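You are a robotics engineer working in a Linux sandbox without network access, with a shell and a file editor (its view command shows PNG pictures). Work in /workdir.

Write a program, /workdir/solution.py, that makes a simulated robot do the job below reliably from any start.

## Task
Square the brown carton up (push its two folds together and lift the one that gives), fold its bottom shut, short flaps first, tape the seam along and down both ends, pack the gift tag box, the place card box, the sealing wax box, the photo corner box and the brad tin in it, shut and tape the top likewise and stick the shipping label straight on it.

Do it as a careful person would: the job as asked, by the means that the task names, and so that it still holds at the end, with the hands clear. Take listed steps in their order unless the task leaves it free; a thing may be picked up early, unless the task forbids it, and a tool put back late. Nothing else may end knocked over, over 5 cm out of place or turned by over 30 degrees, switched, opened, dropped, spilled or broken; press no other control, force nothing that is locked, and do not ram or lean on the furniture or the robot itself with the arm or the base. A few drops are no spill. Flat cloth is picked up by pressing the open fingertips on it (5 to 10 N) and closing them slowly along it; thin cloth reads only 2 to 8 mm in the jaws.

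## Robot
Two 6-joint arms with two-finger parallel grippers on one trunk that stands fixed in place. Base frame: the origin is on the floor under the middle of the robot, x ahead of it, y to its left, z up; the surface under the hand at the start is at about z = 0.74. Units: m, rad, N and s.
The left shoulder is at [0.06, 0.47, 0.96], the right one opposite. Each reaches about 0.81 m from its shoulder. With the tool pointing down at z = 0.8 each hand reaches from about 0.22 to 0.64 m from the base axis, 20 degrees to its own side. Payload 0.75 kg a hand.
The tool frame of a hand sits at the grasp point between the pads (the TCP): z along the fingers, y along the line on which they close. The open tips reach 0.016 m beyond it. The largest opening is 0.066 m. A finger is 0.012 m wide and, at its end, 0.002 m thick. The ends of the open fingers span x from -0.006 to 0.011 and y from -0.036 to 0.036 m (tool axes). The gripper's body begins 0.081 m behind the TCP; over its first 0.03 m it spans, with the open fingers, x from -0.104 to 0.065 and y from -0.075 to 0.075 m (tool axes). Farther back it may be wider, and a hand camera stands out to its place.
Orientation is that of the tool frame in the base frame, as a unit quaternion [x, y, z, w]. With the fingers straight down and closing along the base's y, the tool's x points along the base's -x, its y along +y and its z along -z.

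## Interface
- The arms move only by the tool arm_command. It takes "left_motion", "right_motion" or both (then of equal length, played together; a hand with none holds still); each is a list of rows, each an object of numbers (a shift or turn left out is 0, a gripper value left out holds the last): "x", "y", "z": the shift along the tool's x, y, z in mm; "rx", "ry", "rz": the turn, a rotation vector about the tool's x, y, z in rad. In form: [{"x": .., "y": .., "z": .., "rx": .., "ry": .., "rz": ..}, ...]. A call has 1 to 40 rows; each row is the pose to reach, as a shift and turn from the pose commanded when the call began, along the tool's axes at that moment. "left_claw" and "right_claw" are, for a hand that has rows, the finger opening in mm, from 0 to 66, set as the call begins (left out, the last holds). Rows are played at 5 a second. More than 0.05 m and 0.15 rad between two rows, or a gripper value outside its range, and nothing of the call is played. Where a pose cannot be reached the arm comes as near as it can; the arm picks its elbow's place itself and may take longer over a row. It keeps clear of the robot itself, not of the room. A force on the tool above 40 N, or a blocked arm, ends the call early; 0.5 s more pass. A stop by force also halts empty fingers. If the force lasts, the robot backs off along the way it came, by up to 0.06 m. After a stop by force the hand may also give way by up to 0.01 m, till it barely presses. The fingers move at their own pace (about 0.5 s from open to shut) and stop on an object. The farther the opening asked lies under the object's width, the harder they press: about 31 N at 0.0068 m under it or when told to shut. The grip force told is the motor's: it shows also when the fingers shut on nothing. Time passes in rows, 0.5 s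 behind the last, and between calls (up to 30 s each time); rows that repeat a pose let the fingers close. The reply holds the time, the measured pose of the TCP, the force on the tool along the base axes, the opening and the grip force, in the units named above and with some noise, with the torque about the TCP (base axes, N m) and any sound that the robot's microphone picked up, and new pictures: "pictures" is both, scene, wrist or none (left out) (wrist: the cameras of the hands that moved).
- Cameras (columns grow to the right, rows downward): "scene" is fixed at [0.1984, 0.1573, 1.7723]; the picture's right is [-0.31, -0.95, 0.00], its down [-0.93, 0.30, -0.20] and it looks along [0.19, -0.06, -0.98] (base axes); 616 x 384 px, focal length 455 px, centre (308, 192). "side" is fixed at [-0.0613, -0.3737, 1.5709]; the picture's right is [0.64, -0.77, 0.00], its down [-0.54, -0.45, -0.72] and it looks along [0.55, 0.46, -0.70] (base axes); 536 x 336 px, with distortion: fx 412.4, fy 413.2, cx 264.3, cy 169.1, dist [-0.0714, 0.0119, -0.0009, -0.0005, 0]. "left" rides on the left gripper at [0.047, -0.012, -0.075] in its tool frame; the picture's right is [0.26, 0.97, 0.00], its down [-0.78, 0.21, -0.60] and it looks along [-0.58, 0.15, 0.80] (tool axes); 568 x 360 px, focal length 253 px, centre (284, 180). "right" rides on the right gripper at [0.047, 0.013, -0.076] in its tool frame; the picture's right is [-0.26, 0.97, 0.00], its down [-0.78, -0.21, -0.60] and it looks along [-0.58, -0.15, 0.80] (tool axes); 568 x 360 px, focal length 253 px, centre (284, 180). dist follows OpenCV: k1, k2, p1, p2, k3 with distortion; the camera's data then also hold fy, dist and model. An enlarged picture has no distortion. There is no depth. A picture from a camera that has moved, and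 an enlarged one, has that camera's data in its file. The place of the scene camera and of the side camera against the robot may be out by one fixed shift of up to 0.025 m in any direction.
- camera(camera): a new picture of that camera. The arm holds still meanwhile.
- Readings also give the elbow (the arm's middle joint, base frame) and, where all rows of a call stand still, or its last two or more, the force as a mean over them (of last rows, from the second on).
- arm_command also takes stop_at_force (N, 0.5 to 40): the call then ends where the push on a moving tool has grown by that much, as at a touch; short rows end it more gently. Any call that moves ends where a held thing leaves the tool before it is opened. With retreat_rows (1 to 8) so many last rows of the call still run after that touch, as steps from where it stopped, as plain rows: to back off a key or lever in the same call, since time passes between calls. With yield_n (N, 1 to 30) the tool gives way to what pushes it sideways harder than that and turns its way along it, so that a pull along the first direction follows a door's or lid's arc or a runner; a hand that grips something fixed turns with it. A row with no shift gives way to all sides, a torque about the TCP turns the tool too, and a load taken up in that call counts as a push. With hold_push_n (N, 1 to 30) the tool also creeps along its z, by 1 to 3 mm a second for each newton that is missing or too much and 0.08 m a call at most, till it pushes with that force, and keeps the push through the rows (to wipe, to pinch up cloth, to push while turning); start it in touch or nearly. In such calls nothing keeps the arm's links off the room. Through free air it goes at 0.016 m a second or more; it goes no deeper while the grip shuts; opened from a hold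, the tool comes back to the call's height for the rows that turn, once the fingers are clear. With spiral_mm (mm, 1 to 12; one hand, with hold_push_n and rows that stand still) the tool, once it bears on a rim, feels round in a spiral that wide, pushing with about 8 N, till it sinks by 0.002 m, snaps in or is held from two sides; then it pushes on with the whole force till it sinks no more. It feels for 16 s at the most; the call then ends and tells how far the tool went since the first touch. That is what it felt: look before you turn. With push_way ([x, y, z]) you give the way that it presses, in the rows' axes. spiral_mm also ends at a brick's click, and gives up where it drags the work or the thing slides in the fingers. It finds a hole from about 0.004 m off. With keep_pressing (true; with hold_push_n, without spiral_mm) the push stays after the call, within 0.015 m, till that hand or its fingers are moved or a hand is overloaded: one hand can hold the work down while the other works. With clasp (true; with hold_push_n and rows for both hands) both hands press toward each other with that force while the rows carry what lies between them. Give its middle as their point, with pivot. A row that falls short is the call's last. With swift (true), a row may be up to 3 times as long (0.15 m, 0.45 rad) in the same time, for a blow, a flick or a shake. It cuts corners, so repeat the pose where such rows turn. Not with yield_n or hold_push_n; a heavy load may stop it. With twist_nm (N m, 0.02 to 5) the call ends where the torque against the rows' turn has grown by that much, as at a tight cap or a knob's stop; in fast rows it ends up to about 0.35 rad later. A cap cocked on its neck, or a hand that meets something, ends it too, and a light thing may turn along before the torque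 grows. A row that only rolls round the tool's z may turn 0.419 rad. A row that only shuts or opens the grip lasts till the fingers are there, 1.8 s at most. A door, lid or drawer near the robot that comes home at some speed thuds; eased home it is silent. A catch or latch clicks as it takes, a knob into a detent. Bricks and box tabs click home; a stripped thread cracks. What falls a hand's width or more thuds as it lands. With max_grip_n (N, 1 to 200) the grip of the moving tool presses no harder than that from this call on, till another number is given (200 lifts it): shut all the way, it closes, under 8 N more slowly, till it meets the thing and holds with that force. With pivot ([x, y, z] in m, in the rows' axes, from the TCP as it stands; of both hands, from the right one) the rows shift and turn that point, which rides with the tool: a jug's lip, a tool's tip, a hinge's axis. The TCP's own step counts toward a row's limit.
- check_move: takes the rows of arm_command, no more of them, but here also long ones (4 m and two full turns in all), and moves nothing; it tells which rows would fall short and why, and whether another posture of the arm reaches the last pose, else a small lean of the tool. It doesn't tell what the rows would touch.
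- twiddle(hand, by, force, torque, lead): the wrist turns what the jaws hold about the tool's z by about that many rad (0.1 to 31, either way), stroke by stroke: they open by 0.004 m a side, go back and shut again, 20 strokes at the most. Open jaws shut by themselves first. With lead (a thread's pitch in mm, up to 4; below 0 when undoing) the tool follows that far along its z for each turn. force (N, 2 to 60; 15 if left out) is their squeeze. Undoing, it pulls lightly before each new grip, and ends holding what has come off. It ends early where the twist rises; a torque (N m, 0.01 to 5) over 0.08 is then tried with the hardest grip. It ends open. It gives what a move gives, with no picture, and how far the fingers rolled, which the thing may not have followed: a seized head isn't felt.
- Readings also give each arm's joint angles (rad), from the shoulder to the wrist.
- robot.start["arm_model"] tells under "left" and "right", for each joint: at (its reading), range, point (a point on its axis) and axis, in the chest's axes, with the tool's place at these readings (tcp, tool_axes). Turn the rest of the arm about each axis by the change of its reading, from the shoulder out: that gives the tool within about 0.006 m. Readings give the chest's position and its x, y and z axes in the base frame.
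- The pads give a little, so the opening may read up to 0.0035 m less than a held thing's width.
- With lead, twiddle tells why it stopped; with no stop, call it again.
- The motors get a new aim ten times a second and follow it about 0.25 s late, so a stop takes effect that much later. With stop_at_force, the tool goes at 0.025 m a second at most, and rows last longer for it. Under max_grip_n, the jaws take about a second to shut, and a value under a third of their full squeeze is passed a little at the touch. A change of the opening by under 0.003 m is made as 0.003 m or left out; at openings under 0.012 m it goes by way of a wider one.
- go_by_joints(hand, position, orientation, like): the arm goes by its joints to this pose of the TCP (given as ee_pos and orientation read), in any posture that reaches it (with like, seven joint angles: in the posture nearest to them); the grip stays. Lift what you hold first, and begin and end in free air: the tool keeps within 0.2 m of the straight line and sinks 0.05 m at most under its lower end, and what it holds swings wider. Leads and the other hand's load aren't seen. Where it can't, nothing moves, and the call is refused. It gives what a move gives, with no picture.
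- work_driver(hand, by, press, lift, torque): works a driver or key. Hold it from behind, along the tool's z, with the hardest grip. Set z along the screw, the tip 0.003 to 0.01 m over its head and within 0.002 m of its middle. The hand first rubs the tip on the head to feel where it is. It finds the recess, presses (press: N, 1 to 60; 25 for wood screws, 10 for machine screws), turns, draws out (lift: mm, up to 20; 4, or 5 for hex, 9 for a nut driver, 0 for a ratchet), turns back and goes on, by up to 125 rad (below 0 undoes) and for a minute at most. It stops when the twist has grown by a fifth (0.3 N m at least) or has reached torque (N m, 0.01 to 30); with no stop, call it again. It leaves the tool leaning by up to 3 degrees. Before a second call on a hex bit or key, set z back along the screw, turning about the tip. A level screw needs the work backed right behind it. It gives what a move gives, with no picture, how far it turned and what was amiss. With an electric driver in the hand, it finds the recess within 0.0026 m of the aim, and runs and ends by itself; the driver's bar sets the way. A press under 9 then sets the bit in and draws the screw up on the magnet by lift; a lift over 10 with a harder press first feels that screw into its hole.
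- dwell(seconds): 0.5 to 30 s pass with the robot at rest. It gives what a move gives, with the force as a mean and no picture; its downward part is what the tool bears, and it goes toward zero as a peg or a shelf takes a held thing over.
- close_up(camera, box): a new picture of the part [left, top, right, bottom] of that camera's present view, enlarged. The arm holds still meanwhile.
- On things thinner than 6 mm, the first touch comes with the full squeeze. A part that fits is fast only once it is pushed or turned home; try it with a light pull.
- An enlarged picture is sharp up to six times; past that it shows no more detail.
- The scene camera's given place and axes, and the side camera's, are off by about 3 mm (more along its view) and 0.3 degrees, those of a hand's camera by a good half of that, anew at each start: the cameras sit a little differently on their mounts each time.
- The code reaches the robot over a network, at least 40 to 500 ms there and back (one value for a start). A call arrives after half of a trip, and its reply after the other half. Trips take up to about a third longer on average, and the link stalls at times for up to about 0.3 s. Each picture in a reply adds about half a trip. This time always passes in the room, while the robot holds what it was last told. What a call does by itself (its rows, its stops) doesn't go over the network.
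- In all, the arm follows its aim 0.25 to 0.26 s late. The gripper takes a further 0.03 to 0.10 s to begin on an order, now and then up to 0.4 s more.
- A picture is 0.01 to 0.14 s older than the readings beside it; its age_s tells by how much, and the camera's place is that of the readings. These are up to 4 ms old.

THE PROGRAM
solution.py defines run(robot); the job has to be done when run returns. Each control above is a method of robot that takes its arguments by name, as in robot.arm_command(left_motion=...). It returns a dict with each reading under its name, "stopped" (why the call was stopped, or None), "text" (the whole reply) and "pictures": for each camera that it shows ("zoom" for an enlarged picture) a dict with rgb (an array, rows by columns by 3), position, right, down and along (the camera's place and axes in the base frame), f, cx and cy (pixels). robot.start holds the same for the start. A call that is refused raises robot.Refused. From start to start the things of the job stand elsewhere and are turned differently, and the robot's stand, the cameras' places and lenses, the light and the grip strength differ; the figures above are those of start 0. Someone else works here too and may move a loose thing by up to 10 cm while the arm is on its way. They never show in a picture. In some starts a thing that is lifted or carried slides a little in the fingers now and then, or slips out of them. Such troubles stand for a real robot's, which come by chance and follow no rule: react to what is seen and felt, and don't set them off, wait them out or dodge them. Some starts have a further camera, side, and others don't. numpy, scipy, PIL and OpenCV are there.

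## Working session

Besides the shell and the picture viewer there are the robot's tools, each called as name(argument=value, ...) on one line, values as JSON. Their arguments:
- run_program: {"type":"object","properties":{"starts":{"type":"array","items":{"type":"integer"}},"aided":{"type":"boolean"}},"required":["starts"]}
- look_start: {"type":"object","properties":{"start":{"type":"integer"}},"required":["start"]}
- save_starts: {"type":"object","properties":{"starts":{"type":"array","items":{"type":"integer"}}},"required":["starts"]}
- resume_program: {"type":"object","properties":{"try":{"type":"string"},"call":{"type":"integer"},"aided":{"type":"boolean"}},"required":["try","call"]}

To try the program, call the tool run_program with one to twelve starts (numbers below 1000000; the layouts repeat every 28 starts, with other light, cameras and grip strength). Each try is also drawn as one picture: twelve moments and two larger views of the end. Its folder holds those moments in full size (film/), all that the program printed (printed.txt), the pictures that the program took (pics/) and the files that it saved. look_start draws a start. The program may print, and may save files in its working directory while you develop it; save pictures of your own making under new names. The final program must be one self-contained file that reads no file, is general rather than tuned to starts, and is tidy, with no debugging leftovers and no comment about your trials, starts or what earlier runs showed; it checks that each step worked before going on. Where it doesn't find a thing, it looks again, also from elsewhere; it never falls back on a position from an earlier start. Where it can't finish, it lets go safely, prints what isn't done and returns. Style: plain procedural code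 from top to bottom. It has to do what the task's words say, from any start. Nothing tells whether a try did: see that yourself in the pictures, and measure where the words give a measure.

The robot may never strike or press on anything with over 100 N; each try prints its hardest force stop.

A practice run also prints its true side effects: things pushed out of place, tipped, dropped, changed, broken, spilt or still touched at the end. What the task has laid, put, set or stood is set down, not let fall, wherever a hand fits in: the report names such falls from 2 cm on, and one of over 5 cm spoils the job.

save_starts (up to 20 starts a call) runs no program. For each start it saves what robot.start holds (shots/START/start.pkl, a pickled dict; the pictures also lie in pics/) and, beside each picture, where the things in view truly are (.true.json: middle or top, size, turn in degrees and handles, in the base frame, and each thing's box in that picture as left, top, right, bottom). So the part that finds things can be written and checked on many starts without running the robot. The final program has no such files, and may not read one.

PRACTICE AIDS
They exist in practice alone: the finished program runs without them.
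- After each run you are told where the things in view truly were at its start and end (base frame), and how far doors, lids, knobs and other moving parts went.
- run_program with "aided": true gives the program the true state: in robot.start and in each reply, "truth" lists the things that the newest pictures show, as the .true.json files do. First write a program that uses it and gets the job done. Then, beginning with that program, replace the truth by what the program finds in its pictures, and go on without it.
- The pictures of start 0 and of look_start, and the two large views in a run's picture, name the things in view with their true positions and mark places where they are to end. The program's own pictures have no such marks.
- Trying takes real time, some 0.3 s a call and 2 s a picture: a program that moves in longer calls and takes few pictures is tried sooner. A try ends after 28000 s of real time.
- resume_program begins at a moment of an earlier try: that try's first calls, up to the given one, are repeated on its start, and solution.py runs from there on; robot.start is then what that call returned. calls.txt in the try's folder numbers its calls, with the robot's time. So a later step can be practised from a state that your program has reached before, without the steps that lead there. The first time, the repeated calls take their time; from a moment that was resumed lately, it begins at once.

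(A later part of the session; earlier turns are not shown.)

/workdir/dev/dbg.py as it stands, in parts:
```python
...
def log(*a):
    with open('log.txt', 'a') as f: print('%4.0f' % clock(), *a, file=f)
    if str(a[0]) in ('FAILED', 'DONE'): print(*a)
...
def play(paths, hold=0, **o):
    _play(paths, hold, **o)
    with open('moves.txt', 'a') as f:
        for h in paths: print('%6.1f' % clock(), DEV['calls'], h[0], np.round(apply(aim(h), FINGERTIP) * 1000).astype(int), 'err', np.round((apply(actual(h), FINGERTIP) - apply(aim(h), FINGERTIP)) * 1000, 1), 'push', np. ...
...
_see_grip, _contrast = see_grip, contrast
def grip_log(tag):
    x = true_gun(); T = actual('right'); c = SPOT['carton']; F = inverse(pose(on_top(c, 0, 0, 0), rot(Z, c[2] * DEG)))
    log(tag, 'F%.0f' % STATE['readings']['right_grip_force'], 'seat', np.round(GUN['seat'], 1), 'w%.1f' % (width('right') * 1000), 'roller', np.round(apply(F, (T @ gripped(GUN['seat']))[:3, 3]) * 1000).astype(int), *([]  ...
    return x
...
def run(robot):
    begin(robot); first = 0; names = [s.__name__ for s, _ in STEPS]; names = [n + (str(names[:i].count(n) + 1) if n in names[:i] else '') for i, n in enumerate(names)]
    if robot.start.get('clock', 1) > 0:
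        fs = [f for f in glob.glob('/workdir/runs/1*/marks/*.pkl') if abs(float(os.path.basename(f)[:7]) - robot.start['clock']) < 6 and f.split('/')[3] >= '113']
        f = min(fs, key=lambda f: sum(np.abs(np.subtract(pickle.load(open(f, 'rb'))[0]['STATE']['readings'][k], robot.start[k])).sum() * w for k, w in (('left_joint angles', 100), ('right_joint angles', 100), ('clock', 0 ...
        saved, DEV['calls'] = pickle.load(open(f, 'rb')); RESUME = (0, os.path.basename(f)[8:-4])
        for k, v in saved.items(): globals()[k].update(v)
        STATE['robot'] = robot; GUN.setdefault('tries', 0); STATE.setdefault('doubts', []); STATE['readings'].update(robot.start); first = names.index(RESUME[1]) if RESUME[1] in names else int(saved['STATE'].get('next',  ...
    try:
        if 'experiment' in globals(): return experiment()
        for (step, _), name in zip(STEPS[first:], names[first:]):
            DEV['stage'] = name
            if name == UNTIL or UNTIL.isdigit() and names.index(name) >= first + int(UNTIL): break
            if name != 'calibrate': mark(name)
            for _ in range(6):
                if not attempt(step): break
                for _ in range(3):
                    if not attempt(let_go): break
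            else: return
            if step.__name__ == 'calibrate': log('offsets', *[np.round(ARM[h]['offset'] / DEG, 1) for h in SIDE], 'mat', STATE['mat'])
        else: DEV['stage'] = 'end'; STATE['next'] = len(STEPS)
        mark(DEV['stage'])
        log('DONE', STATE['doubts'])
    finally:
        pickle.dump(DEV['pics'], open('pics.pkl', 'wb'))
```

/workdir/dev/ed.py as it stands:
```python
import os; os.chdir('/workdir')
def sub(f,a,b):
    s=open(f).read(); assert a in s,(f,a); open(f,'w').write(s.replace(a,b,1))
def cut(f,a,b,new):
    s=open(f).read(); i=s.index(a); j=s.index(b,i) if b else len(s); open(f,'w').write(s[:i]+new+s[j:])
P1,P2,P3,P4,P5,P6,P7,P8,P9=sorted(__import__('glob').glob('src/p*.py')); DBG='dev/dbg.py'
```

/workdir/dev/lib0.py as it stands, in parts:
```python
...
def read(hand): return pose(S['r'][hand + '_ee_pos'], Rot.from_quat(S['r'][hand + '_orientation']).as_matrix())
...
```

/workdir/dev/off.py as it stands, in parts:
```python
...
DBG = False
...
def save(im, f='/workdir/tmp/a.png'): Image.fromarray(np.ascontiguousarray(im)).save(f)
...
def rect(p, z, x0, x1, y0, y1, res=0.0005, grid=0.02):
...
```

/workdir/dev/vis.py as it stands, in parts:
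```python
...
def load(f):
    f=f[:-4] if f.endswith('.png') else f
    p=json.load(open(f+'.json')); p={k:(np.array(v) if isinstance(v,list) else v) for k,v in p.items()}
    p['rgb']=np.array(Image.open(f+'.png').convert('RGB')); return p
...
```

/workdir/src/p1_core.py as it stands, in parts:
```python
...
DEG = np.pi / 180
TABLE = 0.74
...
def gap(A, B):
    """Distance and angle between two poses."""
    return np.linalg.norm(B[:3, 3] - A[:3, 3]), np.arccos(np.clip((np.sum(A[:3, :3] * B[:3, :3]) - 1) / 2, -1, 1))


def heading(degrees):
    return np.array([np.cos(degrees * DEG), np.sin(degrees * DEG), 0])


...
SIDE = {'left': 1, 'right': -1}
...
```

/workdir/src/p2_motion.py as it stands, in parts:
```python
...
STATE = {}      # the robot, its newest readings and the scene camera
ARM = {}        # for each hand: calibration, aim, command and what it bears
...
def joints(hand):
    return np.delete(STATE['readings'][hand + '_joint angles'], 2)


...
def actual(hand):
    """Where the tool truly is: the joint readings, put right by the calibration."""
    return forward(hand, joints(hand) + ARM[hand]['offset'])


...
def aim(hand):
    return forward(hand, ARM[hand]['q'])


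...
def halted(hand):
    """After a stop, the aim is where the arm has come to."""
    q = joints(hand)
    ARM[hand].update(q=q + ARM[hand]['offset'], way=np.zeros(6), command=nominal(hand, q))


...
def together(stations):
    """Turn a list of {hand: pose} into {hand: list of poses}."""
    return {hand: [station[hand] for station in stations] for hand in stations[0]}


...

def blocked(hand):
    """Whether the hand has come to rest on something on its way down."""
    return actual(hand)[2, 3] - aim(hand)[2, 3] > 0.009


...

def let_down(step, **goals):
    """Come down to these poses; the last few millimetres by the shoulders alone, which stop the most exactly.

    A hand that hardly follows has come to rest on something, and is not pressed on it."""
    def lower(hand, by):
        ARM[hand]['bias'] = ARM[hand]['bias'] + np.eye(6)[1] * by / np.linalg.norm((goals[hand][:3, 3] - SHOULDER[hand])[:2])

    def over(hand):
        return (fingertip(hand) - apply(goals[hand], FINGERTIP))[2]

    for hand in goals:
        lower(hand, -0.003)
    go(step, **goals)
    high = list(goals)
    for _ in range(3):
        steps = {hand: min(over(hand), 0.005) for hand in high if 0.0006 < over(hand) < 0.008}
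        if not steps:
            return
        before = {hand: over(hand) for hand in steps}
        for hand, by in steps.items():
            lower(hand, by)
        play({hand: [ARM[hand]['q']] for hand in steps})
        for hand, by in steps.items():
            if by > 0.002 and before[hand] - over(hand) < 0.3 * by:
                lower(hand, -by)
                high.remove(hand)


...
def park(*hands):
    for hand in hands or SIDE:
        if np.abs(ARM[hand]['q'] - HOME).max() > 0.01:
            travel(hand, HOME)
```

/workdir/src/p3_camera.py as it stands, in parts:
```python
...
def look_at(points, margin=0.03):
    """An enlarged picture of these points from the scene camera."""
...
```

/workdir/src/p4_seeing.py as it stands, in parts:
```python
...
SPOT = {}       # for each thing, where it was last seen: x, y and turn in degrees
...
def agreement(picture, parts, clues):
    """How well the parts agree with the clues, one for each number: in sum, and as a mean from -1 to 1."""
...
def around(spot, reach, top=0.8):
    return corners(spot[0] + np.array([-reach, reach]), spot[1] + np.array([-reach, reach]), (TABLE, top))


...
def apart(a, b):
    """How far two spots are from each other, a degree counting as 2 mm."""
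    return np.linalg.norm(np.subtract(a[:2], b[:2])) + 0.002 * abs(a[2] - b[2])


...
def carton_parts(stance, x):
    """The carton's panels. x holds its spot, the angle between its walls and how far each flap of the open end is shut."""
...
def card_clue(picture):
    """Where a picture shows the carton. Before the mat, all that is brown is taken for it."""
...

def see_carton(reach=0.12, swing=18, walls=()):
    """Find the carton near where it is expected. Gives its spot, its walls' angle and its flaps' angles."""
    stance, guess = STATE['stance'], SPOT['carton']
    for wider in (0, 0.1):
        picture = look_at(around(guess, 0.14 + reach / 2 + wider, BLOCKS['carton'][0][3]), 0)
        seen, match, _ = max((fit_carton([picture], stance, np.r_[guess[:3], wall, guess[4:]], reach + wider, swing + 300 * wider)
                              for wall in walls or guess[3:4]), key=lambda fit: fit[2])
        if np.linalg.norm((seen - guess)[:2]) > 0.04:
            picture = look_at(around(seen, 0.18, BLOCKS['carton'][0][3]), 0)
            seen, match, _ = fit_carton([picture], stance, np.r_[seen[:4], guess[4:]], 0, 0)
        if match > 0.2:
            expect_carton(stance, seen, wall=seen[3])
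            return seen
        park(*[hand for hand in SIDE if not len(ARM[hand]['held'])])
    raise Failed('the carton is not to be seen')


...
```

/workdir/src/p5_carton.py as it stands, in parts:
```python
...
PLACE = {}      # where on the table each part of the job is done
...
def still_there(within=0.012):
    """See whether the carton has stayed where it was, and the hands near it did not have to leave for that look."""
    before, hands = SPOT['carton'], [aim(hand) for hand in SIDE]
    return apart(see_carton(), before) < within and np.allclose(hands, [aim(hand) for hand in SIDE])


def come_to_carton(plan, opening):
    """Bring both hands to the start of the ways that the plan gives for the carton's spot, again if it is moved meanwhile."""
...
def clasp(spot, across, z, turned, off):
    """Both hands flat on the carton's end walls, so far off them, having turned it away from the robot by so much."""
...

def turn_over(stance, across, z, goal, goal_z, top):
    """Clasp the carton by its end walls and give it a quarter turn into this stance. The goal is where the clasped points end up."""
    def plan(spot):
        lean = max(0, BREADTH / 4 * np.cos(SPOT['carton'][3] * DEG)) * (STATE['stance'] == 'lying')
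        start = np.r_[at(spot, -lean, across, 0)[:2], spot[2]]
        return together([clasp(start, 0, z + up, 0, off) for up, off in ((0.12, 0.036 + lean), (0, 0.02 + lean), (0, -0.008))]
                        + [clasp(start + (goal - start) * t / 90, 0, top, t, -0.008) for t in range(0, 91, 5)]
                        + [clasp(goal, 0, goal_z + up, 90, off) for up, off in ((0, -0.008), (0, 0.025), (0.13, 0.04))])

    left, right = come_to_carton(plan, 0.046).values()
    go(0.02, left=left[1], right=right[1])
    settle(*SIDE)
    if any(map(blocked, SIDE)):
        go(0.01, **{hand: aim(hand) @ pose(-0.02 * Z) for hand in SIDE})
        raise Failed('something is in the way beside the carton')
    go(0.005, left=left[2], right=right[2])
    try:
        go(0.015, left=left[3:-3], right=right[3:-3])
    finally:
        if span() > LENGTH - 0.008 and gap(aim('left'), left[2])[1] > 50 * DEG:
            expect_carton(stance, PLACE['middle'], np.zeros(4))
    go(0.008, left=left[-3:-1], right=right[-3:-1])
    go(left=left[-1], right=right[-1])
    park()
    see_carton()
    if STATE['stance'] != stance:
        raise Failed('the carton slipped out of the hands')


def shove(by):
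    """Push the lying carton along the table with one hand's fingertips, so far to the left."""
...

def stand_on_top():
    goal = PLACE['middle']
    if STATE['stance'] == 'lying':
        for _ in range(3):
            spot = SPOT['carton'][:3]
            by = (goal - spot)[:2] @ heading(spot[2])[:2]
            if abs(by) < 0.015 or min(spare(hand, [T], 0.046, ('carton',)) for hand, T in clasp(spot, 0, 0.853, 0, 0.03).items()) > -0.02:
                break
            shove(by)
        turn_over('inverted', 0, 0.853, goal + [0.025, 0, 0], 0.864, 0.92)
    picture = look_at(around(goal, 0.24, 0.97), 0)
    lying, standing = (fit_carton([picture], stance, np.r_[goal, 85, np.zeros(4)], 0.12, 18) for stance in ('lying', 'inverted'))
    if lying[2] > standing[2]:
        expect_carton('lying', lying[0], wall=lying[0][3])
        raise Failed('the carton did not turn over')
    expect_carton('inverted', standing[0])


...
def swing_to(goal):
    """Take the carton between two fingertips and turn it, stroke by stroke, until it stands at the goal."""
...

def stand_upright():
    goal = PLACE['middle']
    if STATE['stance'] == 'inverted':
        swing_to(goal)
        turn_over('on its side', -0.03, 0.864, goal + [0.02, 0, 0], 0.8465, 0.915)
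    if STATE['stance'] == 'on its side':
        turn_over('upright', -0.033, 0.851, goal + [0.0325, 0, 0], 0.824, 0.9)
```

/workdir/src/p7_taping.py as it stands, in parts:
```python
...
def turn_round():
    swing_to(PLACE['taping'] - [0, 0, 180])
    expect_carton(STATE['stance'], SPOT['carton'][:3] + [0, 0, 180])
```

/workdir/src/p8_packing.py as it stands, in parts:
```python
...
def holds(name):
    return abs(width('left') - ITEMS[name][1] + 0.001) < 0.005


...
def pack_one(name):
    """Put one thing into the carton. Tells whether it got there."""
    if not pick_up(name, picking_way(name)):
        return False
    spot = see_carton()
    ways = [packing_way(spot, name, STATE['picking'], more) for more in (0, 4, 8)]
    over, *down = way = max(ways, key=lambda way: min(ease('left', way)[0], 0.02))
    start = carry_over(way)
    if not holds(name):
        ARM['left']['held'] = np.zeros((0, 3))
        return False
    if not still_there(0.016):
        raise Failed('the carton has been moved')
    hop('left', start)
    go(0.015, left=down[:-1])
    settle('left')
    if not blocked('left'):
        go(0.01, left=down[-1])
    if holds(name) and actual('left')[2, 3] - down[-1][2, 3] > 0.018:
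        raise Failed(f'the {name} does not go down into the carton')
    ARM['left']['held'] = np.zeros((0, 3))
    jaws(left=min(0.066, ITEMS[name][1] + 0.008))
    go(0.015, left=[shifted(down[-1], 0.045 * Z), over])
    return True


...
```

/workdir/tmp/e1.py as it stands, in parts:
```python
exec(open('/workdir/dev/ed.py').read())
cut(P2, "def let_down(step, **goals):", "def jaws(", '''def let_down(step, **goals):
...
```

View /workdir/tmp/a.png

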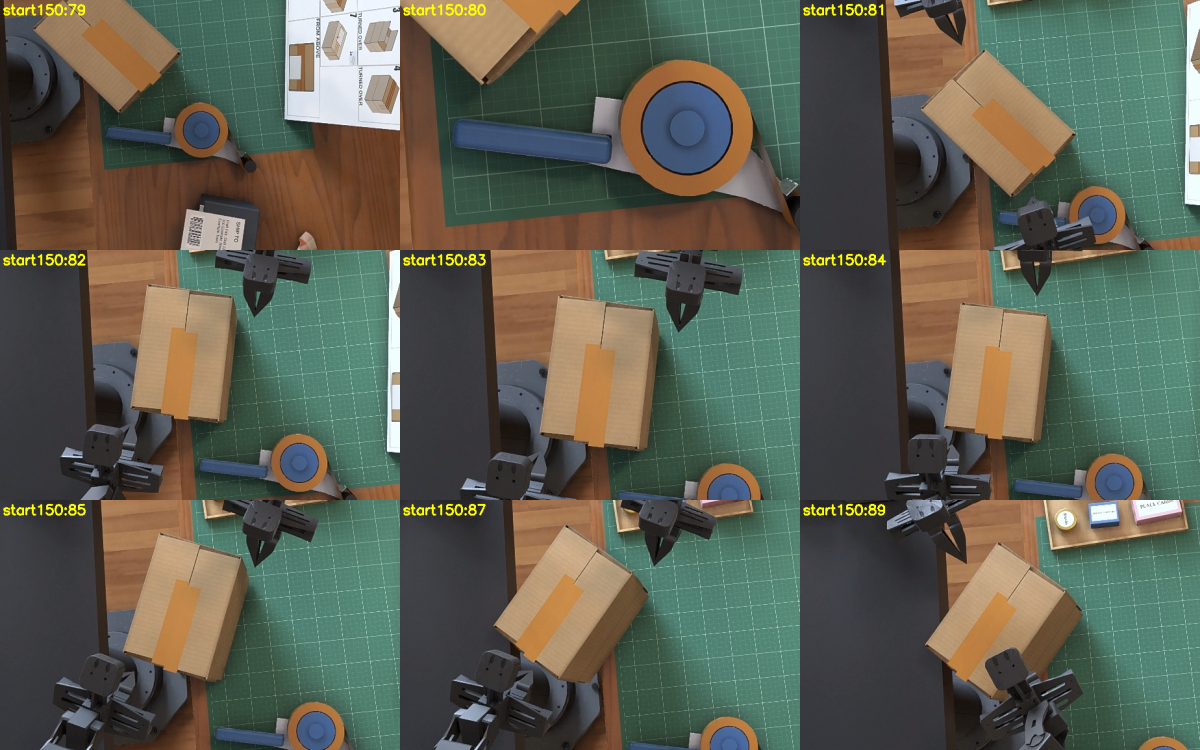

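```bash
cd /workdir && sed -n 108,120p src/p4_seeing.py; sed -n 196,212p src/p4_seeing.py; grep -n "^MAT_SIZE" src/*.py; cat > tmp/edge.py <<'EOF'
exec(open('/workdir/dev/off.py').read())
out={}; ims=[]
for r in sorted(glob.glob('/workdir/runs/16[267]_start*')):
    fs=glob.glob(r+'/marks/*_turn_round.pkl')
    if not fs: continue
    d=pickle.load(open(fs[0],'rb'))[0]; L=int(r.split('start')[1])%28; m=d['STATE']['mat']; t=d['PLACE']['taping']; mid=d['PLACE']['middle']
    out[L]='L%02d mat %d taping %d %d (%d) middle %d %d (%d)'%(L,m[0]*1000,t[0]*1000,t[1]*1000,(t[0]-m[0])*1000,mid[0]*1000,mid[1]*1000,(mid[0]-m[0])*1000)
    if r[-3:] in ('150','159','166'):
        p=d['CAMERA']['scene']['whole']; ims.append(rect(p,TABLE,m[0]-0.3,m[0]-0.16,m[1]-0.3,m[1]+0.3,0.0007)); print(r[-3:],m)
print('\n'.join(v for k,v in sorted(out.items(),key=lambda kv:int(kv[1].split('(')[1].split(')')[0]))[:12]))
save(np.vstack([i[:,:850] for i in ims]))
EOF
python3 tmp/edge.py
```

```text
    return np.array([[x + radius * np.cos(a), y + radius * np.sin(a), z] for a in np.arange(16) * np.pi / 8 for z in heights])


def shape_of(name):
    """A thing's parts in its own frame, and the colours that they show in."""
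    if name == 'tape gun':
        return [(1, corners((-0.19, -0.062), (-0.037, -0.017), (0.757, 0.781))), (2, disc(0, 0, 0.053, (0.748, 0.797))),
                (1, disc(0, 0, 0.037, (0.798,)))], ['blue', 'orange wood card']
    if name == 'label':
        return [(1, corners((-0.025, 0.08), (-0.052, 0.052), (LABEL_HEIGHT,))),
                (2, corners((-0.057, 0.057), (-0.038, 0.038), (LABEL_HEIGHT,)))], ['dark', 'white']
    if name == 'stuck label':
        top = STANCES['upright'][1] + HEIGHT / 2 + 0.002
    low, high = points.min(0), points.max(0)
    return part_of(spot, *(low + high)[:2] / 2, *(high - low)[:2] / 2, high[2])


def remember(name, spot):
    SPOT[name] = np.array(spot, float)
    if name == 'tape gun':
        BLOCKS[name] = [part_of(spot, 0, 0, 0.052, 0.022, 0.802, turn) for turn in (0, 45, 90, 135)] + [
            part_of(spot, 0.075, -0.043, 0.045, 0.03, 0.798), part_of(spot, -0.126, -0.027, 0.066, 0.012, 0.784)]
    elif name == 'label':
        BLOCKS['feeder'] = [part_of(spot, 0.026, 0, 0.062, 0.062, LABEL_HEIGHT)]
    elif name == 'tray':
        BLOCKS[name] = [part_of(spot, 0, 0, 0.145, 0.1, 0.752)]
    else:
        BLOCKS[name] = [bounding(spot, apply(placed(spot), shape_of(name)[0][0][1]))]


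src/p3_camera.py:6:MAT_SIZE, MAT_GRID, MAT_TOP = (0.45, 0.6), 0.05, TABLE + 0.0005
150 [0.5905 0.0518]
159 [ 0.5844 -0.0994]
166 [0.485  0.0525]
L10 mat 590 taping 409 -15 (-181) middle 445 46 (-144)
L19 mat 584 taping 407 -24 (-176) middle 439 -84 (-144)
L08 mat 542 taping 375 25 (-166) middle 420 114 (-122)
L21 mat 540 taping 379 15 (-160) middle 400 191 (-140)
L15 mat 492 taping 345 50 (-147) middle 400 148 (-92)
L24 mat 539 taping 392 -24 (-146) middle 400 20 (-139)
L03 mat 487 taping 341 54 (-146) middle 400 145 (-87)
L16 mat 489 taping 344 50 (-145) middle 400 146 (-89)
L25 mat 540 taping 394 -35 (-145) middle 400 -88 (-140)
L06 mat 537 taping 392 -34 (-145) middle 400 -48 (-137)
L09 mat 538 taping 393 -34 (-144) middle 420 -40 (-118)
L17 mat 537 taping 393 -33 (-144) middle 400 3 (-137)
```

View /workdir/tmp/a.png

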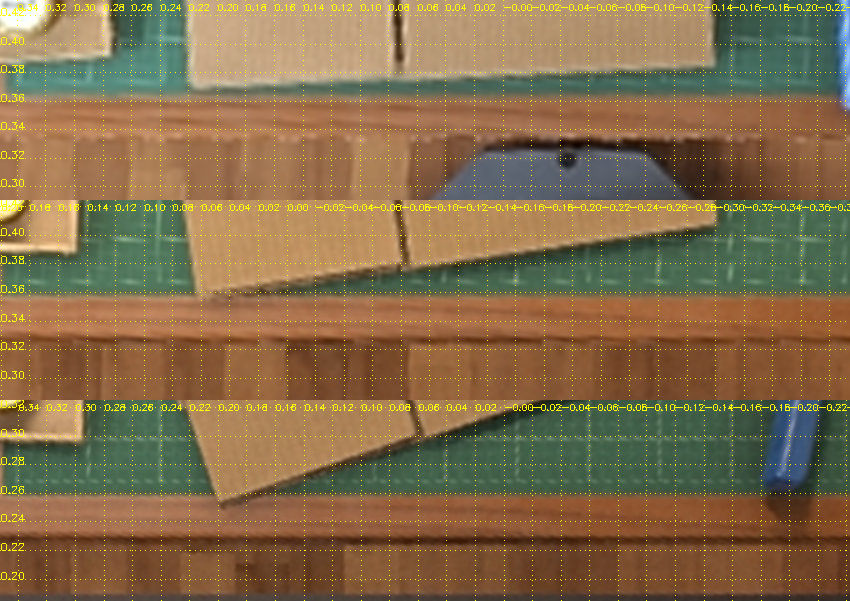

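```bash
cd /workdir && cat > tmp/e.py <<'EOF'
exec(open('/workdir/dev/ed.py').read())
cut(P2, "def blocked", "def let_down", '''def held_up(hand):
    return actual(hand)[2, 3] - aim(hand)[2, 3]


def blocked(hand):
    """Whether the hand has come to rest on something on its way down."""
    return held_up(hand) > 0.009


def settle(*hands):
    """Take out what is left between aim and actual place. A hand that turns out to rest on something is not pressed on it."""
    for _ in range(3):
        hands = [hand for hand in hands if gap(actual(hand), aim(hand))[0] > 0.0015 and not blocked(hand)]
        if not hands:
            return
        before = {hand: (held_up(hand), ARM[hand]['bias']) for hand in hands}
        for hand in hands:
            arm = ARM[hand]
            error = arm['q'] - joints(hand) - arm['offset']
            error = np.clip(error, -DEG, DEG) * (np.abs(error) > 0.1 * DEG)
            arm['bias'] = arm['bias'] + error
            arm['way'] = np.where(error != 0, np.sign(error), arm['way'])
        play({hand: [ARM[hand]['q']] for hand in hands})
        for hand, (high, bias) in before.items():
            if high > 0.004 and held_up(hand) > 0.8 * high:
                ARM[hand]['bias'] = bias
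                hands.remove(hand)


''')
sub(P4, '''def see_carton(reach=0.12, swing=18, walls=()):
    """Find the carton near where it is expected. Gives its spot, its walls' angle and its flaps' angles."""
''', '''def see_carton(reach=0.12, swing=18, walls=(), untouched=False):
    """Find the carton near where it is expected. Gives its spot, its walls' angle and its flaps' angles.

    If it is untouched since the last look, it is taken to have moved only where it matches better elsewhere."""
''')
sub(P4, '''        if np.linalg.norm((seen - guess)[:2]) > 0.04:
''', '''        if untouched and agreement(picture, carton_parts(stance, guess), [card_clue(picture)])[1] > match:
            seen = guess
        if np.linalg.norm((seen - guess)[:2]) > 0.04:
''')
sub(P5, "apart(see_carton(), before) < within", "apart(see_carton(untouched=True), before) < within")
sub(P5, "def turn_over(stance, across, z, goal, goal_z, top):", "def turn_over(stance, across, z, goal, goal_z, top, opening=0.046):")
sub(P5, "come_to_carton(plan, 0.046).values()", "come_to_carton(plan, opening).values()")
cut(P5, "def stand_on_top", "    picture = look_at(around(goal, 0.24, 0.97), 0)", '''def stand_on_top():
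    """Where a hand would come down on something, the carton is clasped higher up, with the fingers closer together."""
    def clasping(check, z):
        return min(check(hand, [T], 0.046, ('carton',)) for hand, T in clasp(SPOT['carton'], 0, z, 0, 0.025).items())

    goal = PLACE['middle']
    if STATE['stance'] == 'lying':
        for _ in range(3):
            by = (goal - SPOT['carton'][:3])[:2] @ heading(SPOT['carton'][2])[:2]
            if abs(by) < 0.015 or clasping(spare, 0.875) > -0.02:
                break
            shove(by)
        up = 0.015 * (clasping(room, 0.853) < 0)
        turn_over('inverted', 0, 0.853 + up, goal + [0.025 + up, 0, 0], 0.864, 0.92 + 0.7 * up, 0.046 - up)
''')
sub(P5, '''def stand_upright():
    goal = PLACE['middle']
    if STATE['stance'] == 'inverted':
        swing_to(goal)
''', '''def turn_to(goal):
    """Standing on its flaps near the table's edge, the carton is turned in the middle, so that none drops over the edge."""
    if STATE['stance'] == 'inverted' and SPOT['carton'][0] < STATE['mat'][0] - 0.163:
        for turn in SPOT['carton'][2], goal[2]:
            swing_to(np.r_[PLACE['middle'][:2], turn])
    swing_to(goal)


def stand_upright():
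    goal = PLACE['middle']
    if STATE['stance'] == 'inverted':
        turn_to(goal)
''')
sub(P7, "    swing_to(PLACE['taping'] - [0, 0, 180])", "    turn_to(PLACE['taping'] - [0, 0, 180])")
sub(P8, "if holds(name) and actual('left')[2, 3] - down[-1][2, 3] > 0.018:", "if holds(name) and actual('left')[2, 3] - down[-1][2, 3] > 0.018:")
sub(DBG, "def grip_log", """_turn_over = turn_over
def turn_over(*a): log('turn_over', a[0], a[2]); _turn_over(*a)
def grip_log""")
EOF
python3 tmp/e.py; cat > tmp/up.py <<'EOF'
exec(open('/workdir/dev/off.py').read())
out=[]
for r in sorted(glob.glob('/workdir/runs/16[67]_start*')):
    for k, v in pickle.load(open(glob.glob(r+'/marks/*_stand_on_top.pkl')[0], 'rb'))[0].items(): globals()[k].clear(); globals()[k].update(v)
    f=lambda check,z:[round(check(hand, [T], 0.046, ('carton',)),3) for hand, T in clasp(SPOT['carton'], 0, z, 0, 0.025).items()]
    out.append('%s %s %s'%(r[-3:],f(room,0.853),f(spare,0.875)))
print('\n'.join(out).replace('np.float64',''))
EOF
python3 tmp/up.py; ./mk 1
```

```text
131 [(0.022), (0.026)] [(0.243), (0.244)]
132 [(0.011), (0.034)] [(0.243), (0.244)]
133 [(0.011), (0.034)] [(0.244), (0.244)]
134 [(0.008), (0.022)] [(0.233), (0.243)]
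135 [(0.011), (0.016)] [(0.244), (0.235)]
136 [(0.011), (0.025)] [(0.244), (0.244)]
137 [(0.017), (0.007)] [(0.243), (0.055)]
138 [(0.011), (0.008)] [(0.244), (0.06)]
140 [(0.015), (0.001)] [(0.244), (0.029)]
141 [(0.011), (0.013)] [(0.243), (0.177)]
142 [(0.007), (0.031)] [(0.232), (0.243)]
143 [(0.011), (-0.002)] [(0.244), (-0.016)]
146 [(0.026), (0.0)] [(0.242), (0.047)]
147 [(0.007), (0.016)] [(0.232), (0.22)]
150 [(0.018), (0.0)] [(0.243), (0.122)]
154 [(0.011), (0.019)] [(0.245), (0.227)]
155 [(0.011), (0.016)] [(0.225), (0.174)]
156 [(0.007), (0.016)] [(0.232), (0.143)]
159 [(0.014), (0.018)] [(0.243), (0.244)]
164 [(0.011), (0.002)] [(0.243), (0.129)]
165 [(0.026), (0.015)] [(0.243), (0.177)]
166 [(0.007), (0.023)] [(0.232), (0.243)]
167 [(0.018), (0.021)] [(0.243), (0.179)]
168 [(0.016), (-0.001)] [(0.243), (0.087)]
```

resume_program(try="167_start167", call=552)

```text
start 167: the program ran to its end; ended at 1036 s after 77 calls; force stops 0; side effects: none; picture: runs/168_start167/film.png
truly, at the start (base frame, m): brown carton middle [0.476, 0.025, 0.742], turned -91.0 degrees; gift tag box middle [0.568, 0.33, 0.759], turned -96.0 degrees; brown carton inside top [0.434, 0.026, 0.818], turned -91.0 degrees; place card box middle [0.564, 0.24, 0.76], turned -90.0 degrees; sealing wax box middle [0.433, 0.336, 0.757], turned -90.0 degrees; photo corner box middle [0.454, 0.245, 0.758], turned -96.0 degrees; brad tin middle [0.375, 0.248, 0.756], turned -93.0 degrees; shipping label middle [0.493, -0.508, 0.815], turned -73.0 degrees; brown carton back bottom flap middle [0.386, -0.122, 0.751], turned to 0.0 degrees (shut 90.0, open 0.0); brown carton back wall middle [0.473, -0.124, 0.751], turned to 178.0 degrees (shut 90.0, open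 0.0); brown carton back top flap middle [0.559, -0.126, 0.751], turned to 0.0 degrees (shut 90.0, open 0.0); brown carton front bottom flap middle [0.39, 0.027, 0.742], turned to 0.0 degrees (shut 90.0, open 0.0); order tray middle [0.481, 0.289, 0.745], turned -93.0 degrees; brown carton left bottom flap middle [0.394, 0.062, 0.748], turned to 0.0 degrees (shut 90.0, open 0.0); blue tape gun middle [0.481, -0.317, 0.769], turned 12.0 degrees; brown carton left wall middle [0.477, 0.061, 0.748], turned to 2.0 degrees (shut 90.0, open 0.0)
truly, at the end (base frame, m): brown carton middle [0.345, -0.05, 0.79], turned 135.0 degrees; gift tag box middle [0.425, 0.002, 0.76], turned -45.0 degrees; brown carton inside top [0.399, 0.004, 0.748], turned 135.0 degrees; place card box middle [0.403, 0.01, 0.787], turned -43.0 degrees; sealing wax box middle [0.384, 0.034, 0.758], turned -44.0 degrees; photo corner box middle [0.383, -0.007, 0.815], turned -44.0 degrees; brad tin middle [0.419, 0.034, 0.813], turned -49.0 degrees; shipping label middle [0.493, -0.508, 0.815], turned -73.0 degrees; label feeder middle [0.518, -0.501, 0.777], turned -73.0 degrees
truly, parts that move: brown carton back bottom flap turns from 90 (shut) to 0 (open) degrees: 0 at the start, -1.5 to 90.5 on the way, 90.1 at the end; brown carton back wall turns from 90 (shut) to 0 (open) degrees: 178 at the start, 55.6 to 178 on the way, 92.6 at the end; brown carton back top flap turns from 90 (shut) to 0 (open) degrees: 0 at the start, -0.2 to 90.5 on the way, 90.5 at the end; brown carton front bottom flap turns from 90 (shut) to 0 (open) degrees: 0 at the start, -1.4 to 90.5 on the way, 90.1 at the end; brown carton left bottom flap turns from 90 (shut) to 0 (open) degrees: 0 at the start, 0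 to 161.1 on the way, 89.8 at the end; brown carton left wall turns from 90 (shut) to 0 (open) degrees: 2 at the start, 2 to 124.4 on the way, 87.4 at the end; brown carton front top flap turns from 90 (shut) to 0 (open) degrees: 0 at the start, -0.4 to 90.4 on the way, 90.4 at the end; brown carton left top flap turns from 90 (shut) to 0 (open) degrees: 0 at the start, 0 to 159.2 on the way, 94.2 at the end
DONE []
```

```bash
cd /workdir && sed -i 's/clasping(room, 0.853) < 0)/clasping(room, 0.853) < 0.005)/' src/p5_carton.py && cat > tmp/e.py <<'EOF'
exec(open('/workdir/dev/ed.py').read())
sub(DBG, "        f = min(fs, key=", "        fs = glob.glob(globals().get('MARKFILE', '')) or fs\n        f = min(fs, key=")
sub(DBG, "    try:\n        if 'experiment'", "    if 'MARKFILE' in globals():\n        for h in SIDE: halted(h)\n        park()\n    try:\n        if 'experiment'")
EOF
python3 tmp/e.py; awk '$0 ~ /^ *(58|59|60)[0-9]/' runs/167_start167/calls.txt | cut -c1-70 | sed -n 1,22p; echo "MARKFILE='/workdir/runs/167_start167/marks/*lay_strip3.pkl'" > tmp/extra.py; cat mk; ./mk 1
```

```text
580 954.3 s arm_command
581 955.3 s arm_command
582 956.6 s arm_command
583 958.7 s go_by_joints
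584 960.9 s go_by_joints
585 963.3 s arm_command
586 964.6 s arm_command
587 966.0 s arm_command
588 968.0 s go_by_joints
589 970.0 s go_by_joints
590 971.9 s arm_command
591 973.8 s go_by_joints
592 975.6 s go_by_joints
593 975.8 s close_up
594 976.1 s close_up
595 976.4 s close_up
596 976.8 s close_up
597 979.0 s close_up
598 983.4 s go_by_joints
599 984.7 s arm_command
600 984.9 s camera
601 989.6 s go_by_joints
#!/bin/bash
# ./mk final | ./mk [until: stage name or number of steps]   (dev build; resume finds its mark by the clock)
cd /workdir
if [ "$1" = final ]; then cat src/p*.py > solution.py
else cat src/p*.py dev/dbg.py > solution.py; [ -f tmp/extra.py ] && cat tmp/extra.py >> solution.py; echo "UNTIL = '$1'" >> solution.py; fi
python3 -m py_compile solution.py && python3 -m pyflakes solution.py 2>/dev/null | grep -v "imported but unused\|redefinition" | head; true
cat src/p*.py | grep -oE "^(def [a-z_]+|[A-Z_]+ =)" | sort | uniq -d | sed 's/^/DUPLICATE /'
```

resume_program(try="167_start167", call=592)

```text
start 167: the program ran to its end; ended at 1305 s after 184 calls; force stops 0; side effects: none; picture: runs/169_start167/film.png
truly, at the start (base frame, m): brown carton middle [0.476, 0.025, 0.742], turned -91.0 degrees; gift tag box middle [0.568, 0.33, 0.759], turned -96.0 degrees; brown carton inside top [0.434, 0.026, 0.818], turned -91.0 degrees; place card box middle [0.564, 0.24, 0.76], turned -90.0 degrees; sealing wax box middle [0.433, 0.336, 0.757], turned -90.0 degrees; photo corner box middle [0.454, 0.245, 0.758], turned -96.0 degrees; brad tin middle [0.375, 0.248, 0.756], turned -93.0 degrees; shipping label middle [0.493, -0.508, 0.815], turned -73.0 degrees; brown carton back bottom flap middle [0.386, -0.122, 0.751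], turned to 0.0 degrees (shut 90.0, open 0.0); brown carton back wall middle [0.473, -0.124, 0.751], turned to 178.0 degrees (shut 90.0, open 0.0); brown carton back top flap middle [0.559, -0.126, 0.751], turned to 0.0 degrees (shut 90.0, open 0.0); brown carton front bottom flap middle [0.39, 0.027, 0.742], turned to 0.0 degrees (shut 90.0, open 0.0); order tray middle [0.481, 0.289, 0.745], turned -93.0 degrees; brown carton left bottom flap middle [0.394, 0.062, 0.748], turned to 0.0 degrees (shut 90.0, open 0.0); blue tape gun middle [0.481, -0.317, 0.769], turned 12.0 degrees; brown carton left wall middle [0.477, 0.061, 0.748], turned to 2.0 degrees (shut 90.0, open 0.0)
truly, at the end (base frame, m): brown carton middle [0.344, -0.055, 0.79], turned 134.0 degrees; photo corner box middle [0.382, -0.012, 0.815], turned -45.0 degrees; shipping label middle [0.474, -0.512, 0.815], turned -57.0 degrees; label feeder middle [0.496, -0.498, 0.777], turned -57.0 degrees
truly, parts that move: brown carton back bottom flap turns from 90 (shut) to 0 (open) degrees: 0 at the start, 0 to 0 on the way, 0 at the end; brown carton back wall turns from 90 (shut) to 0 (open) degrees: 178 at the start, 92.6 to 178 on the way, 92.6 at the end; brown carton back top flap turns from 90 (shut) to 0 (open) degrees: 0 at the start, 0 to 90.5 on the way, 90.4 at the end; brown carton front bottom flap turns from 90 (shut) to 0 (open) degrees: 0 at the start, 0 to 0 on the way, 0 at the end; brown carton left bottom flap turns from 90 (shut) to 0 (open) degrees: 0 at the start, 0 to 0 on the way, 0 at the end; brown carton left wall turns from 90 (shut) to 0 (open) degrees: 2 at the start, 2 to 87.4 on the way, 87.4 at the end; brown carton left top flap turns from 90 (shut) to 0 (open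) degrees: 94.2 at the start, 93.8 to 94.2 on the way, 93.8 at the end; brown carton front top flap turns from 90 (shut) to 0 (open) degrees: 45 at the start, 45 to 90.4 on the way, 90.4 at the end
DONE []
```

```bash
cd /workdir && rm tmp/extra.py; cut -c1-200 runs/169_start167/log.txt | grep -v "^ *[0-9]* carton\|tape gun scene" | head -50; ./mk 6
```

```text
 972 resumed /workdir/runs/167_start167/marks/00914.4_lay_strip3.pkl 972.5
 972 REFUSED go_by_joints right it found no way there; nothing moved [ 0.26  0.57  1.71 -0.7  -0.86  1.52] [-0.3   0.1   0.    1.86 -0.35  0.2   0.75]
 975 STOP go_by_joints stopped (right hand): the held thing left the tool; the commanded pose is n l [ 262  700 1014] F[2 4 3] r [ 677 -451  995] F[-3  0  2]
 978 MARK lay_strip3 call 557 real 38
 978 fit_gun [3] ('at -21 degrees', 1837, [664, -347, 95]) (' at -9 degrees', 1368, [664, -348, 91])
 978 fit_gun [4] ('at -21 degrees', 5807, [663, -347, 95]) (' at -9 degrees', 4355, [663, -348, 91])
 991 fit_gun [4, 5] ('at -21 degrees', 14144, [663, -347, 95]) (' at -9 degrees', 10938, [664, -347, 90])
 998 SLIDE on its roll at -21 degrees tip [-0.15 -0.08  1.35] [ 663 -347   95] [ 515 -298   10]
1024 fit_gun [12] ('at -21 degrees', 1801, [664, -347, 95]) (' at -9 degrees', 1330, [664, -348, 91])
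1024 fit_gun [13] ('at -21 degrees', 5682, [664, -347, 95]) (' at -9 degrees', 4223, [664, -348, 91])
1037 fit_gun [13, 14] ('at -21 degrees', 13838, [663, -346, 95]) (' at -9 degrees', 10632, [664, -347, 90])
1043 SLIDE on its roll at -21 degrees tip [-0.15 -0.09  1.35] [ 663 -346   95] [ 515 -299   10]
1043 SLIDE on its roll at -21 degrees  [-0.15 -0.08  1.63] [ 663 -346   95] [ 515 -299  110]
1043 NUDGE tape gun [ 713 -402  775] [-81  89   0]
1061 fit_gun [19] ('at -21 degrees', 1758, [599, -265, 91]) (' at -9 degrees', 1323, [599, -264, 88])
1061 fit_gun [20] ('at -21 degrees', 5434, [598, -264, 92]) (' at -9 degrees', 4093, [599, -264, 89])
1074 fit_gun [20, 21] ('at -21 degrees', 13249, [598, -263, 92]) (' at -9 degrees', 10501, [599, -261, 88])
1081 SLIDE on its roll at -21 degrees tip [0.09 0.05 1.31] [ 598 -263   92] [ 515 -299   -8]
1109 SLIDE flat  [0.25 0.45 1.35] [ 513 -295  -19] [ 515 -299   12]
1191 tape gun right 33 [ 516 -303] 10.3 m0.96
1206 grip 34 F31 seat [ 2.7 -0.  -1.4  2.1] w21.9 roller [-273  287  -13]
1212 grip 36 F31 seat [0.2 0.  1.2 1.3] w21.9 roller [-181   80  176]
1230 grip 39 F31 seat [1.  0.  0.7 2.1] w21.9 roller [-155   -5   -6]
1236 heard: rip
1242 heard: rip
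1247 grip 41 F31 seat [ 2.8 -0.   0.5  3.2] w21.9 roller [-110   -9   40]
1251 heard: rip
1259 heard: rip, rip
1263 heard: rip, snap
1263 grip 43 F31 seat [ 1.2 -0.   0.1  1.5] w21.9 roller [-67   7  62]
1276 grip 45 F31 seat [2.8 0.  0.2 1.5] w21.9 roller [-106  159  189]
1281 grip 47 F31 seat [ 3.4 -0.  -0.8  3. ] w21.9 roller [-276  285  -12]
1297 taped scene 50 [1. 1.]
1302 taped right 51 [1. 1.]
1304 MARK turn_round2 call 736 real 275
1304 DONE []
```

resume_program(try="167_start150", call=77)

```text
start 150: the program ran to its end; ended at 786 s after 371 calls; force stops 0; side effects: none; picture: runs/170_start150/film.png
truly, at the start (base frame, m): brown carton middle [0.494, 0.116, 0.742], turned -87.0 degrees; gift tag box middle [0.609, 0.429, 0.759], turned -90.0 degrees; brown carton inside top [0.452, 0.114, 0.818], turned -87.0 degrees; place card box middle [0.615, 0.34, 0.76], turned -84.0 degrees; sealing wax box middle [0.474, 0.421, 0.757], turned -84.0 degrees; photo corner box middle [0.505, 0.333, 0.758], turned -90.0 degrees; brad tin middle [0.425, 0.328, 0.756], turned -87.0 degrees; shipping label middle [0.566, -0.38, 0.815], turned -105.0 degrees; brown carton back bottom flap middle [0.415, -0.038, 0.751], turned to 0.0 degrees (shut 90.0, open 0.0); brown carton front bottom flap middle [0.408, 0.112, 0.742], turned to 0.0 degrees (shut 90.0, open 0.0); brown carton left bottom flap middle [0.41, 0.147, 0.748], turned to 0.0 degrees (shut 90.0, open 0.0); brown carton back wall middle [0.501, -0.034, 0.751], turned to 178.0 degrees (shut 90.0, open 0.0); order tray middle [0.527, 0.379, 0.745], turned -87.0 degrees; brown carton left wall middle [0.493, 0.151, 0.748], turned to 2.0 degrees (shut 90.0, open 0.0);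 blue tape gun middle [0.506, -0.221, 0.769], turned 3.0 degrees; brown carton left top flap middle [0.575, 0.155, 0.748], turned to 0.0 degrees (shut 90.0, open 0.0)
truly, at the end (base frame, m): brown carton middle [0.366, 0.045, 0.79], turned 89.0 degrees; gift tag box middle [0.609, 0.429, 0.759], turned -90.0 degrees; brown carton inside top [0.443, 0.044, 0.748], turned 89.0 degrees; place card box middle [0.615, 0.34, 0.76], turned -84.0 degrees; sealing wax box middle [0.474, 0.421, 0.757], turned -84.0 degrees; photo corner box middle [0.505, 0.333, 0.758], turned -90.0 degrees; brad tin middle [0.425, 0.328, 0.756], turned -87.0 degrees; shipping label middle [0.566, -0.38, 0.815], turned -105.0 degrees
truly, parts that move: brown carton back bottom flap turns from 90 (shut) to 0 (open) degrees: 0 at the start, -1.5 to 90.4 on the way, 90.2 at the end; brown carton front bottom flap turns from 90 (shut) to 0 (open) degrees: 0 at the start, -1.4 to 90.4 on the way, 90.3 at the end; brown carton left bottom flap turns from 90 (shut) to 0 (open) degrees: 0 at the start, 0 to 160 on the way, 90 at the end; brown carton back wall turns from 90 (shut) to 0 (open) degrees: 178 at the start, 56.2 to 178 on the way, 92.6 at the end; brown carton left wall turns from 90 (shut) to 0 (open) degrees: 2 at the start, 2 to 123.8 on the way, 87.4 at the end; brown carton left top flap turns from 90 (shut) to 0 (open) degrees: 0 at the start, -0.1 to 0 on the way, -0.1 at the end; brown carton back top flap turns from 90 (shut) to 0 (open) degrees: 0 at the start, 0 to 2 on the way, 0.7 at the end; brown carton front top flap turns from 90 (shut) to 0 (open) degrees: 0 at the start, 0 to 1.3 on the way, 1.3 at the end
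FAILED stand_on_top stand_on_top Failed the carton did not turn over ['stand_on_top:1523']
DONE []
```

```bash
cd /workdir && cut -c1-120 runs/170_start150/log.txt | grep "carton\|MARK\|FAIL\|turn_over\|STOP" | awk '/MARK fold_shut/{s=1} /MARK turn_round/{s=0} /MARK lay_strip2/{s=1} /MARK stand_up/{s=0} !s'
```

```text
 121 MARK stand_on_top call 78 real 52
 121 turn_over inverted 0.868
 133 carton 0 lying [438  24] 97.4 [80 -1 -4  0  0] m0.88 d [0 0] 
 159 carton 1 inverted [472  -6] 88.0 [ 89 -16   1 -44   2] m0.70 d [ 27 -53] 
 159 carton 2 inverted [472  -5] 88.0 [ 90 -16   2 -44   1] m0.71 d [0 2] 
 159 carton 3 lying [457  23] 88.0 [85 -4 -5  0  1] m0.89 d [ 11 -24] 
 159 carton 3 inverted [483  -6] 87.8 [ 89  -8   1 -59   2] m0.71 d [ 37 -53] 
 159 FAILED stand_on_top stand_on_top Failed the carton did not turn over ['stand_on_top:1523']
 159 turn_over inverted 0.868
 171 carton 4 lying [457  23] 88.0 [85 -2 -5  0  1] m0.89 d [0 0] 
 198 carton 5 inverted [433  46] 89.0 [90 -3  0  0  4] m0.56 d [-13  -1] 
 198 carton 6 lying [387 268] 88.5 [85 32 -2  1  4] m-0.02 d [-59 221] 
 198 carton 6 inverted [435  46] 89.5 [89 -1  0 -2  4] m0.53 d [-11  -1] 
 409 MARK turn_round call 244 real 221
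 416 carton 37 inverted [414 -19] 131.0 [88 90 90 90 90] m0.85 d [0 1] 
 426 carton 38 inverted [464  24] 131.3 [86 90 92 90 86] m0.93 d [0 0] 
 435 carton 39 inverted [463  24] 130.5 [87 90 90 91 90] m0.93 d [-1 -1] 
 444 carton 40 inverted [449  45] 133.5 [87 90 90 90 90] m0.90 d [ 3 -1] 
 457 carton 41 inverted [449  45] 133.5 [87 90 90 89 90] m0.90 d [0 0] 
 469 carton 42 inverted [441  54] 40.0 [88 90 90 90 90] m0.83 d [-6 10] 
 477 carton 43 inverted [440  54] 39.5 [88 89 90 90 90] m0.82 d [-1  0] 
 486 carton 44 inverted [446  49] -46.0 [88 88 90 90 90] m0.85 d [ 6 -3] 
 498 carton 45 inverted [445  49] -45.7 [88 90 90 90 90] m0.85 d [0 0] 
 508 carton 46 inverted [397  -1] -45.0 [88 90 90 90 90] m0.71 d [2 1] 
 518 carton 47 inverted [398   0] -45.0 [88 90 90 90 90] m0.72 d [1 0] 
 527 carton 48 inverted [410 -15] -42.5 [88 90 90 90 90] m0.77 d [-1 -1] 
 655 MARK stand_upright call 388 real 371
 662 carton 73 inverted [413 -16] 138.5 [88 90 90 90 90] m0.77 d [1 0] 
 672 carton 74 inverted [459  34] 138.0 [86 90 90 92 86] m0.89 d [ 1 -1] 
 679 carton 75 inverted [460  35] 138.0 [87 90 90 90 92] m0.90 d [0 0] 
 688 carton 76 inverted [446  43] 140.3 [88 90 90 90 89] m0.83 d [ 0 -4] 
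 700 carton 77 inverted [446  43] 140.3 [88 90 90 90 90] m0.83 d [0 0] 
 710 carton 78 inverted [440  44] 92.8 [87 90 90 85 90] m0.90 d [-6 -3] 
 715 turn_over on its side 0.864
 726 carton 79 inverted [439  44] 92.5 [87 90 90 86 90] m0.90 d [0 0] 
 750 carton 80 on its side [469  44] 90.0 [92 -8 -2  0  1] m0.87 d [23 -2] 
 750 turn_over upright 0.851
 760 carton 81 on its side [469  44] 90.0 [92 -9 -2  0  1] m0.87 d [0 0] 
 785 carton 82 upright [449  46] 89.8 [92  0  0 -7  0] m0.83 d [ 3 -1] 
 785 MARK pack call 449 real 442
```

```bash
cd /workdir && ls && wc -l src/*.py && ls runs | tail -20
```

```text
__pycache__
dev
lg
lq
mc
mk
pics
runs
sh
shots
sm
solution.py
src
src_bak_128
src_bak_162
src_bak_167
start0
tmp
   195 src/p1_core.py
   374 src/p2_motion.py
   280 src/p3_camera.py
   374 src/p4_seeing.py
   365 src/p5_carton.py
    88 src/p6_flaps.py
   530 src/p7_taping.py
   324 src/p8_packing.py
    63 src/p9_run.py
  2593 total
166_start138
166_start140
166_start141
166_start142
166_start143
167_start146
167_start147
167_start150
167_start154
167_start155
167_start156
167_start159
167_start164
167_start165
167_start166
167_start167
167_start168
168_start167
169_start167
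170_start150
```

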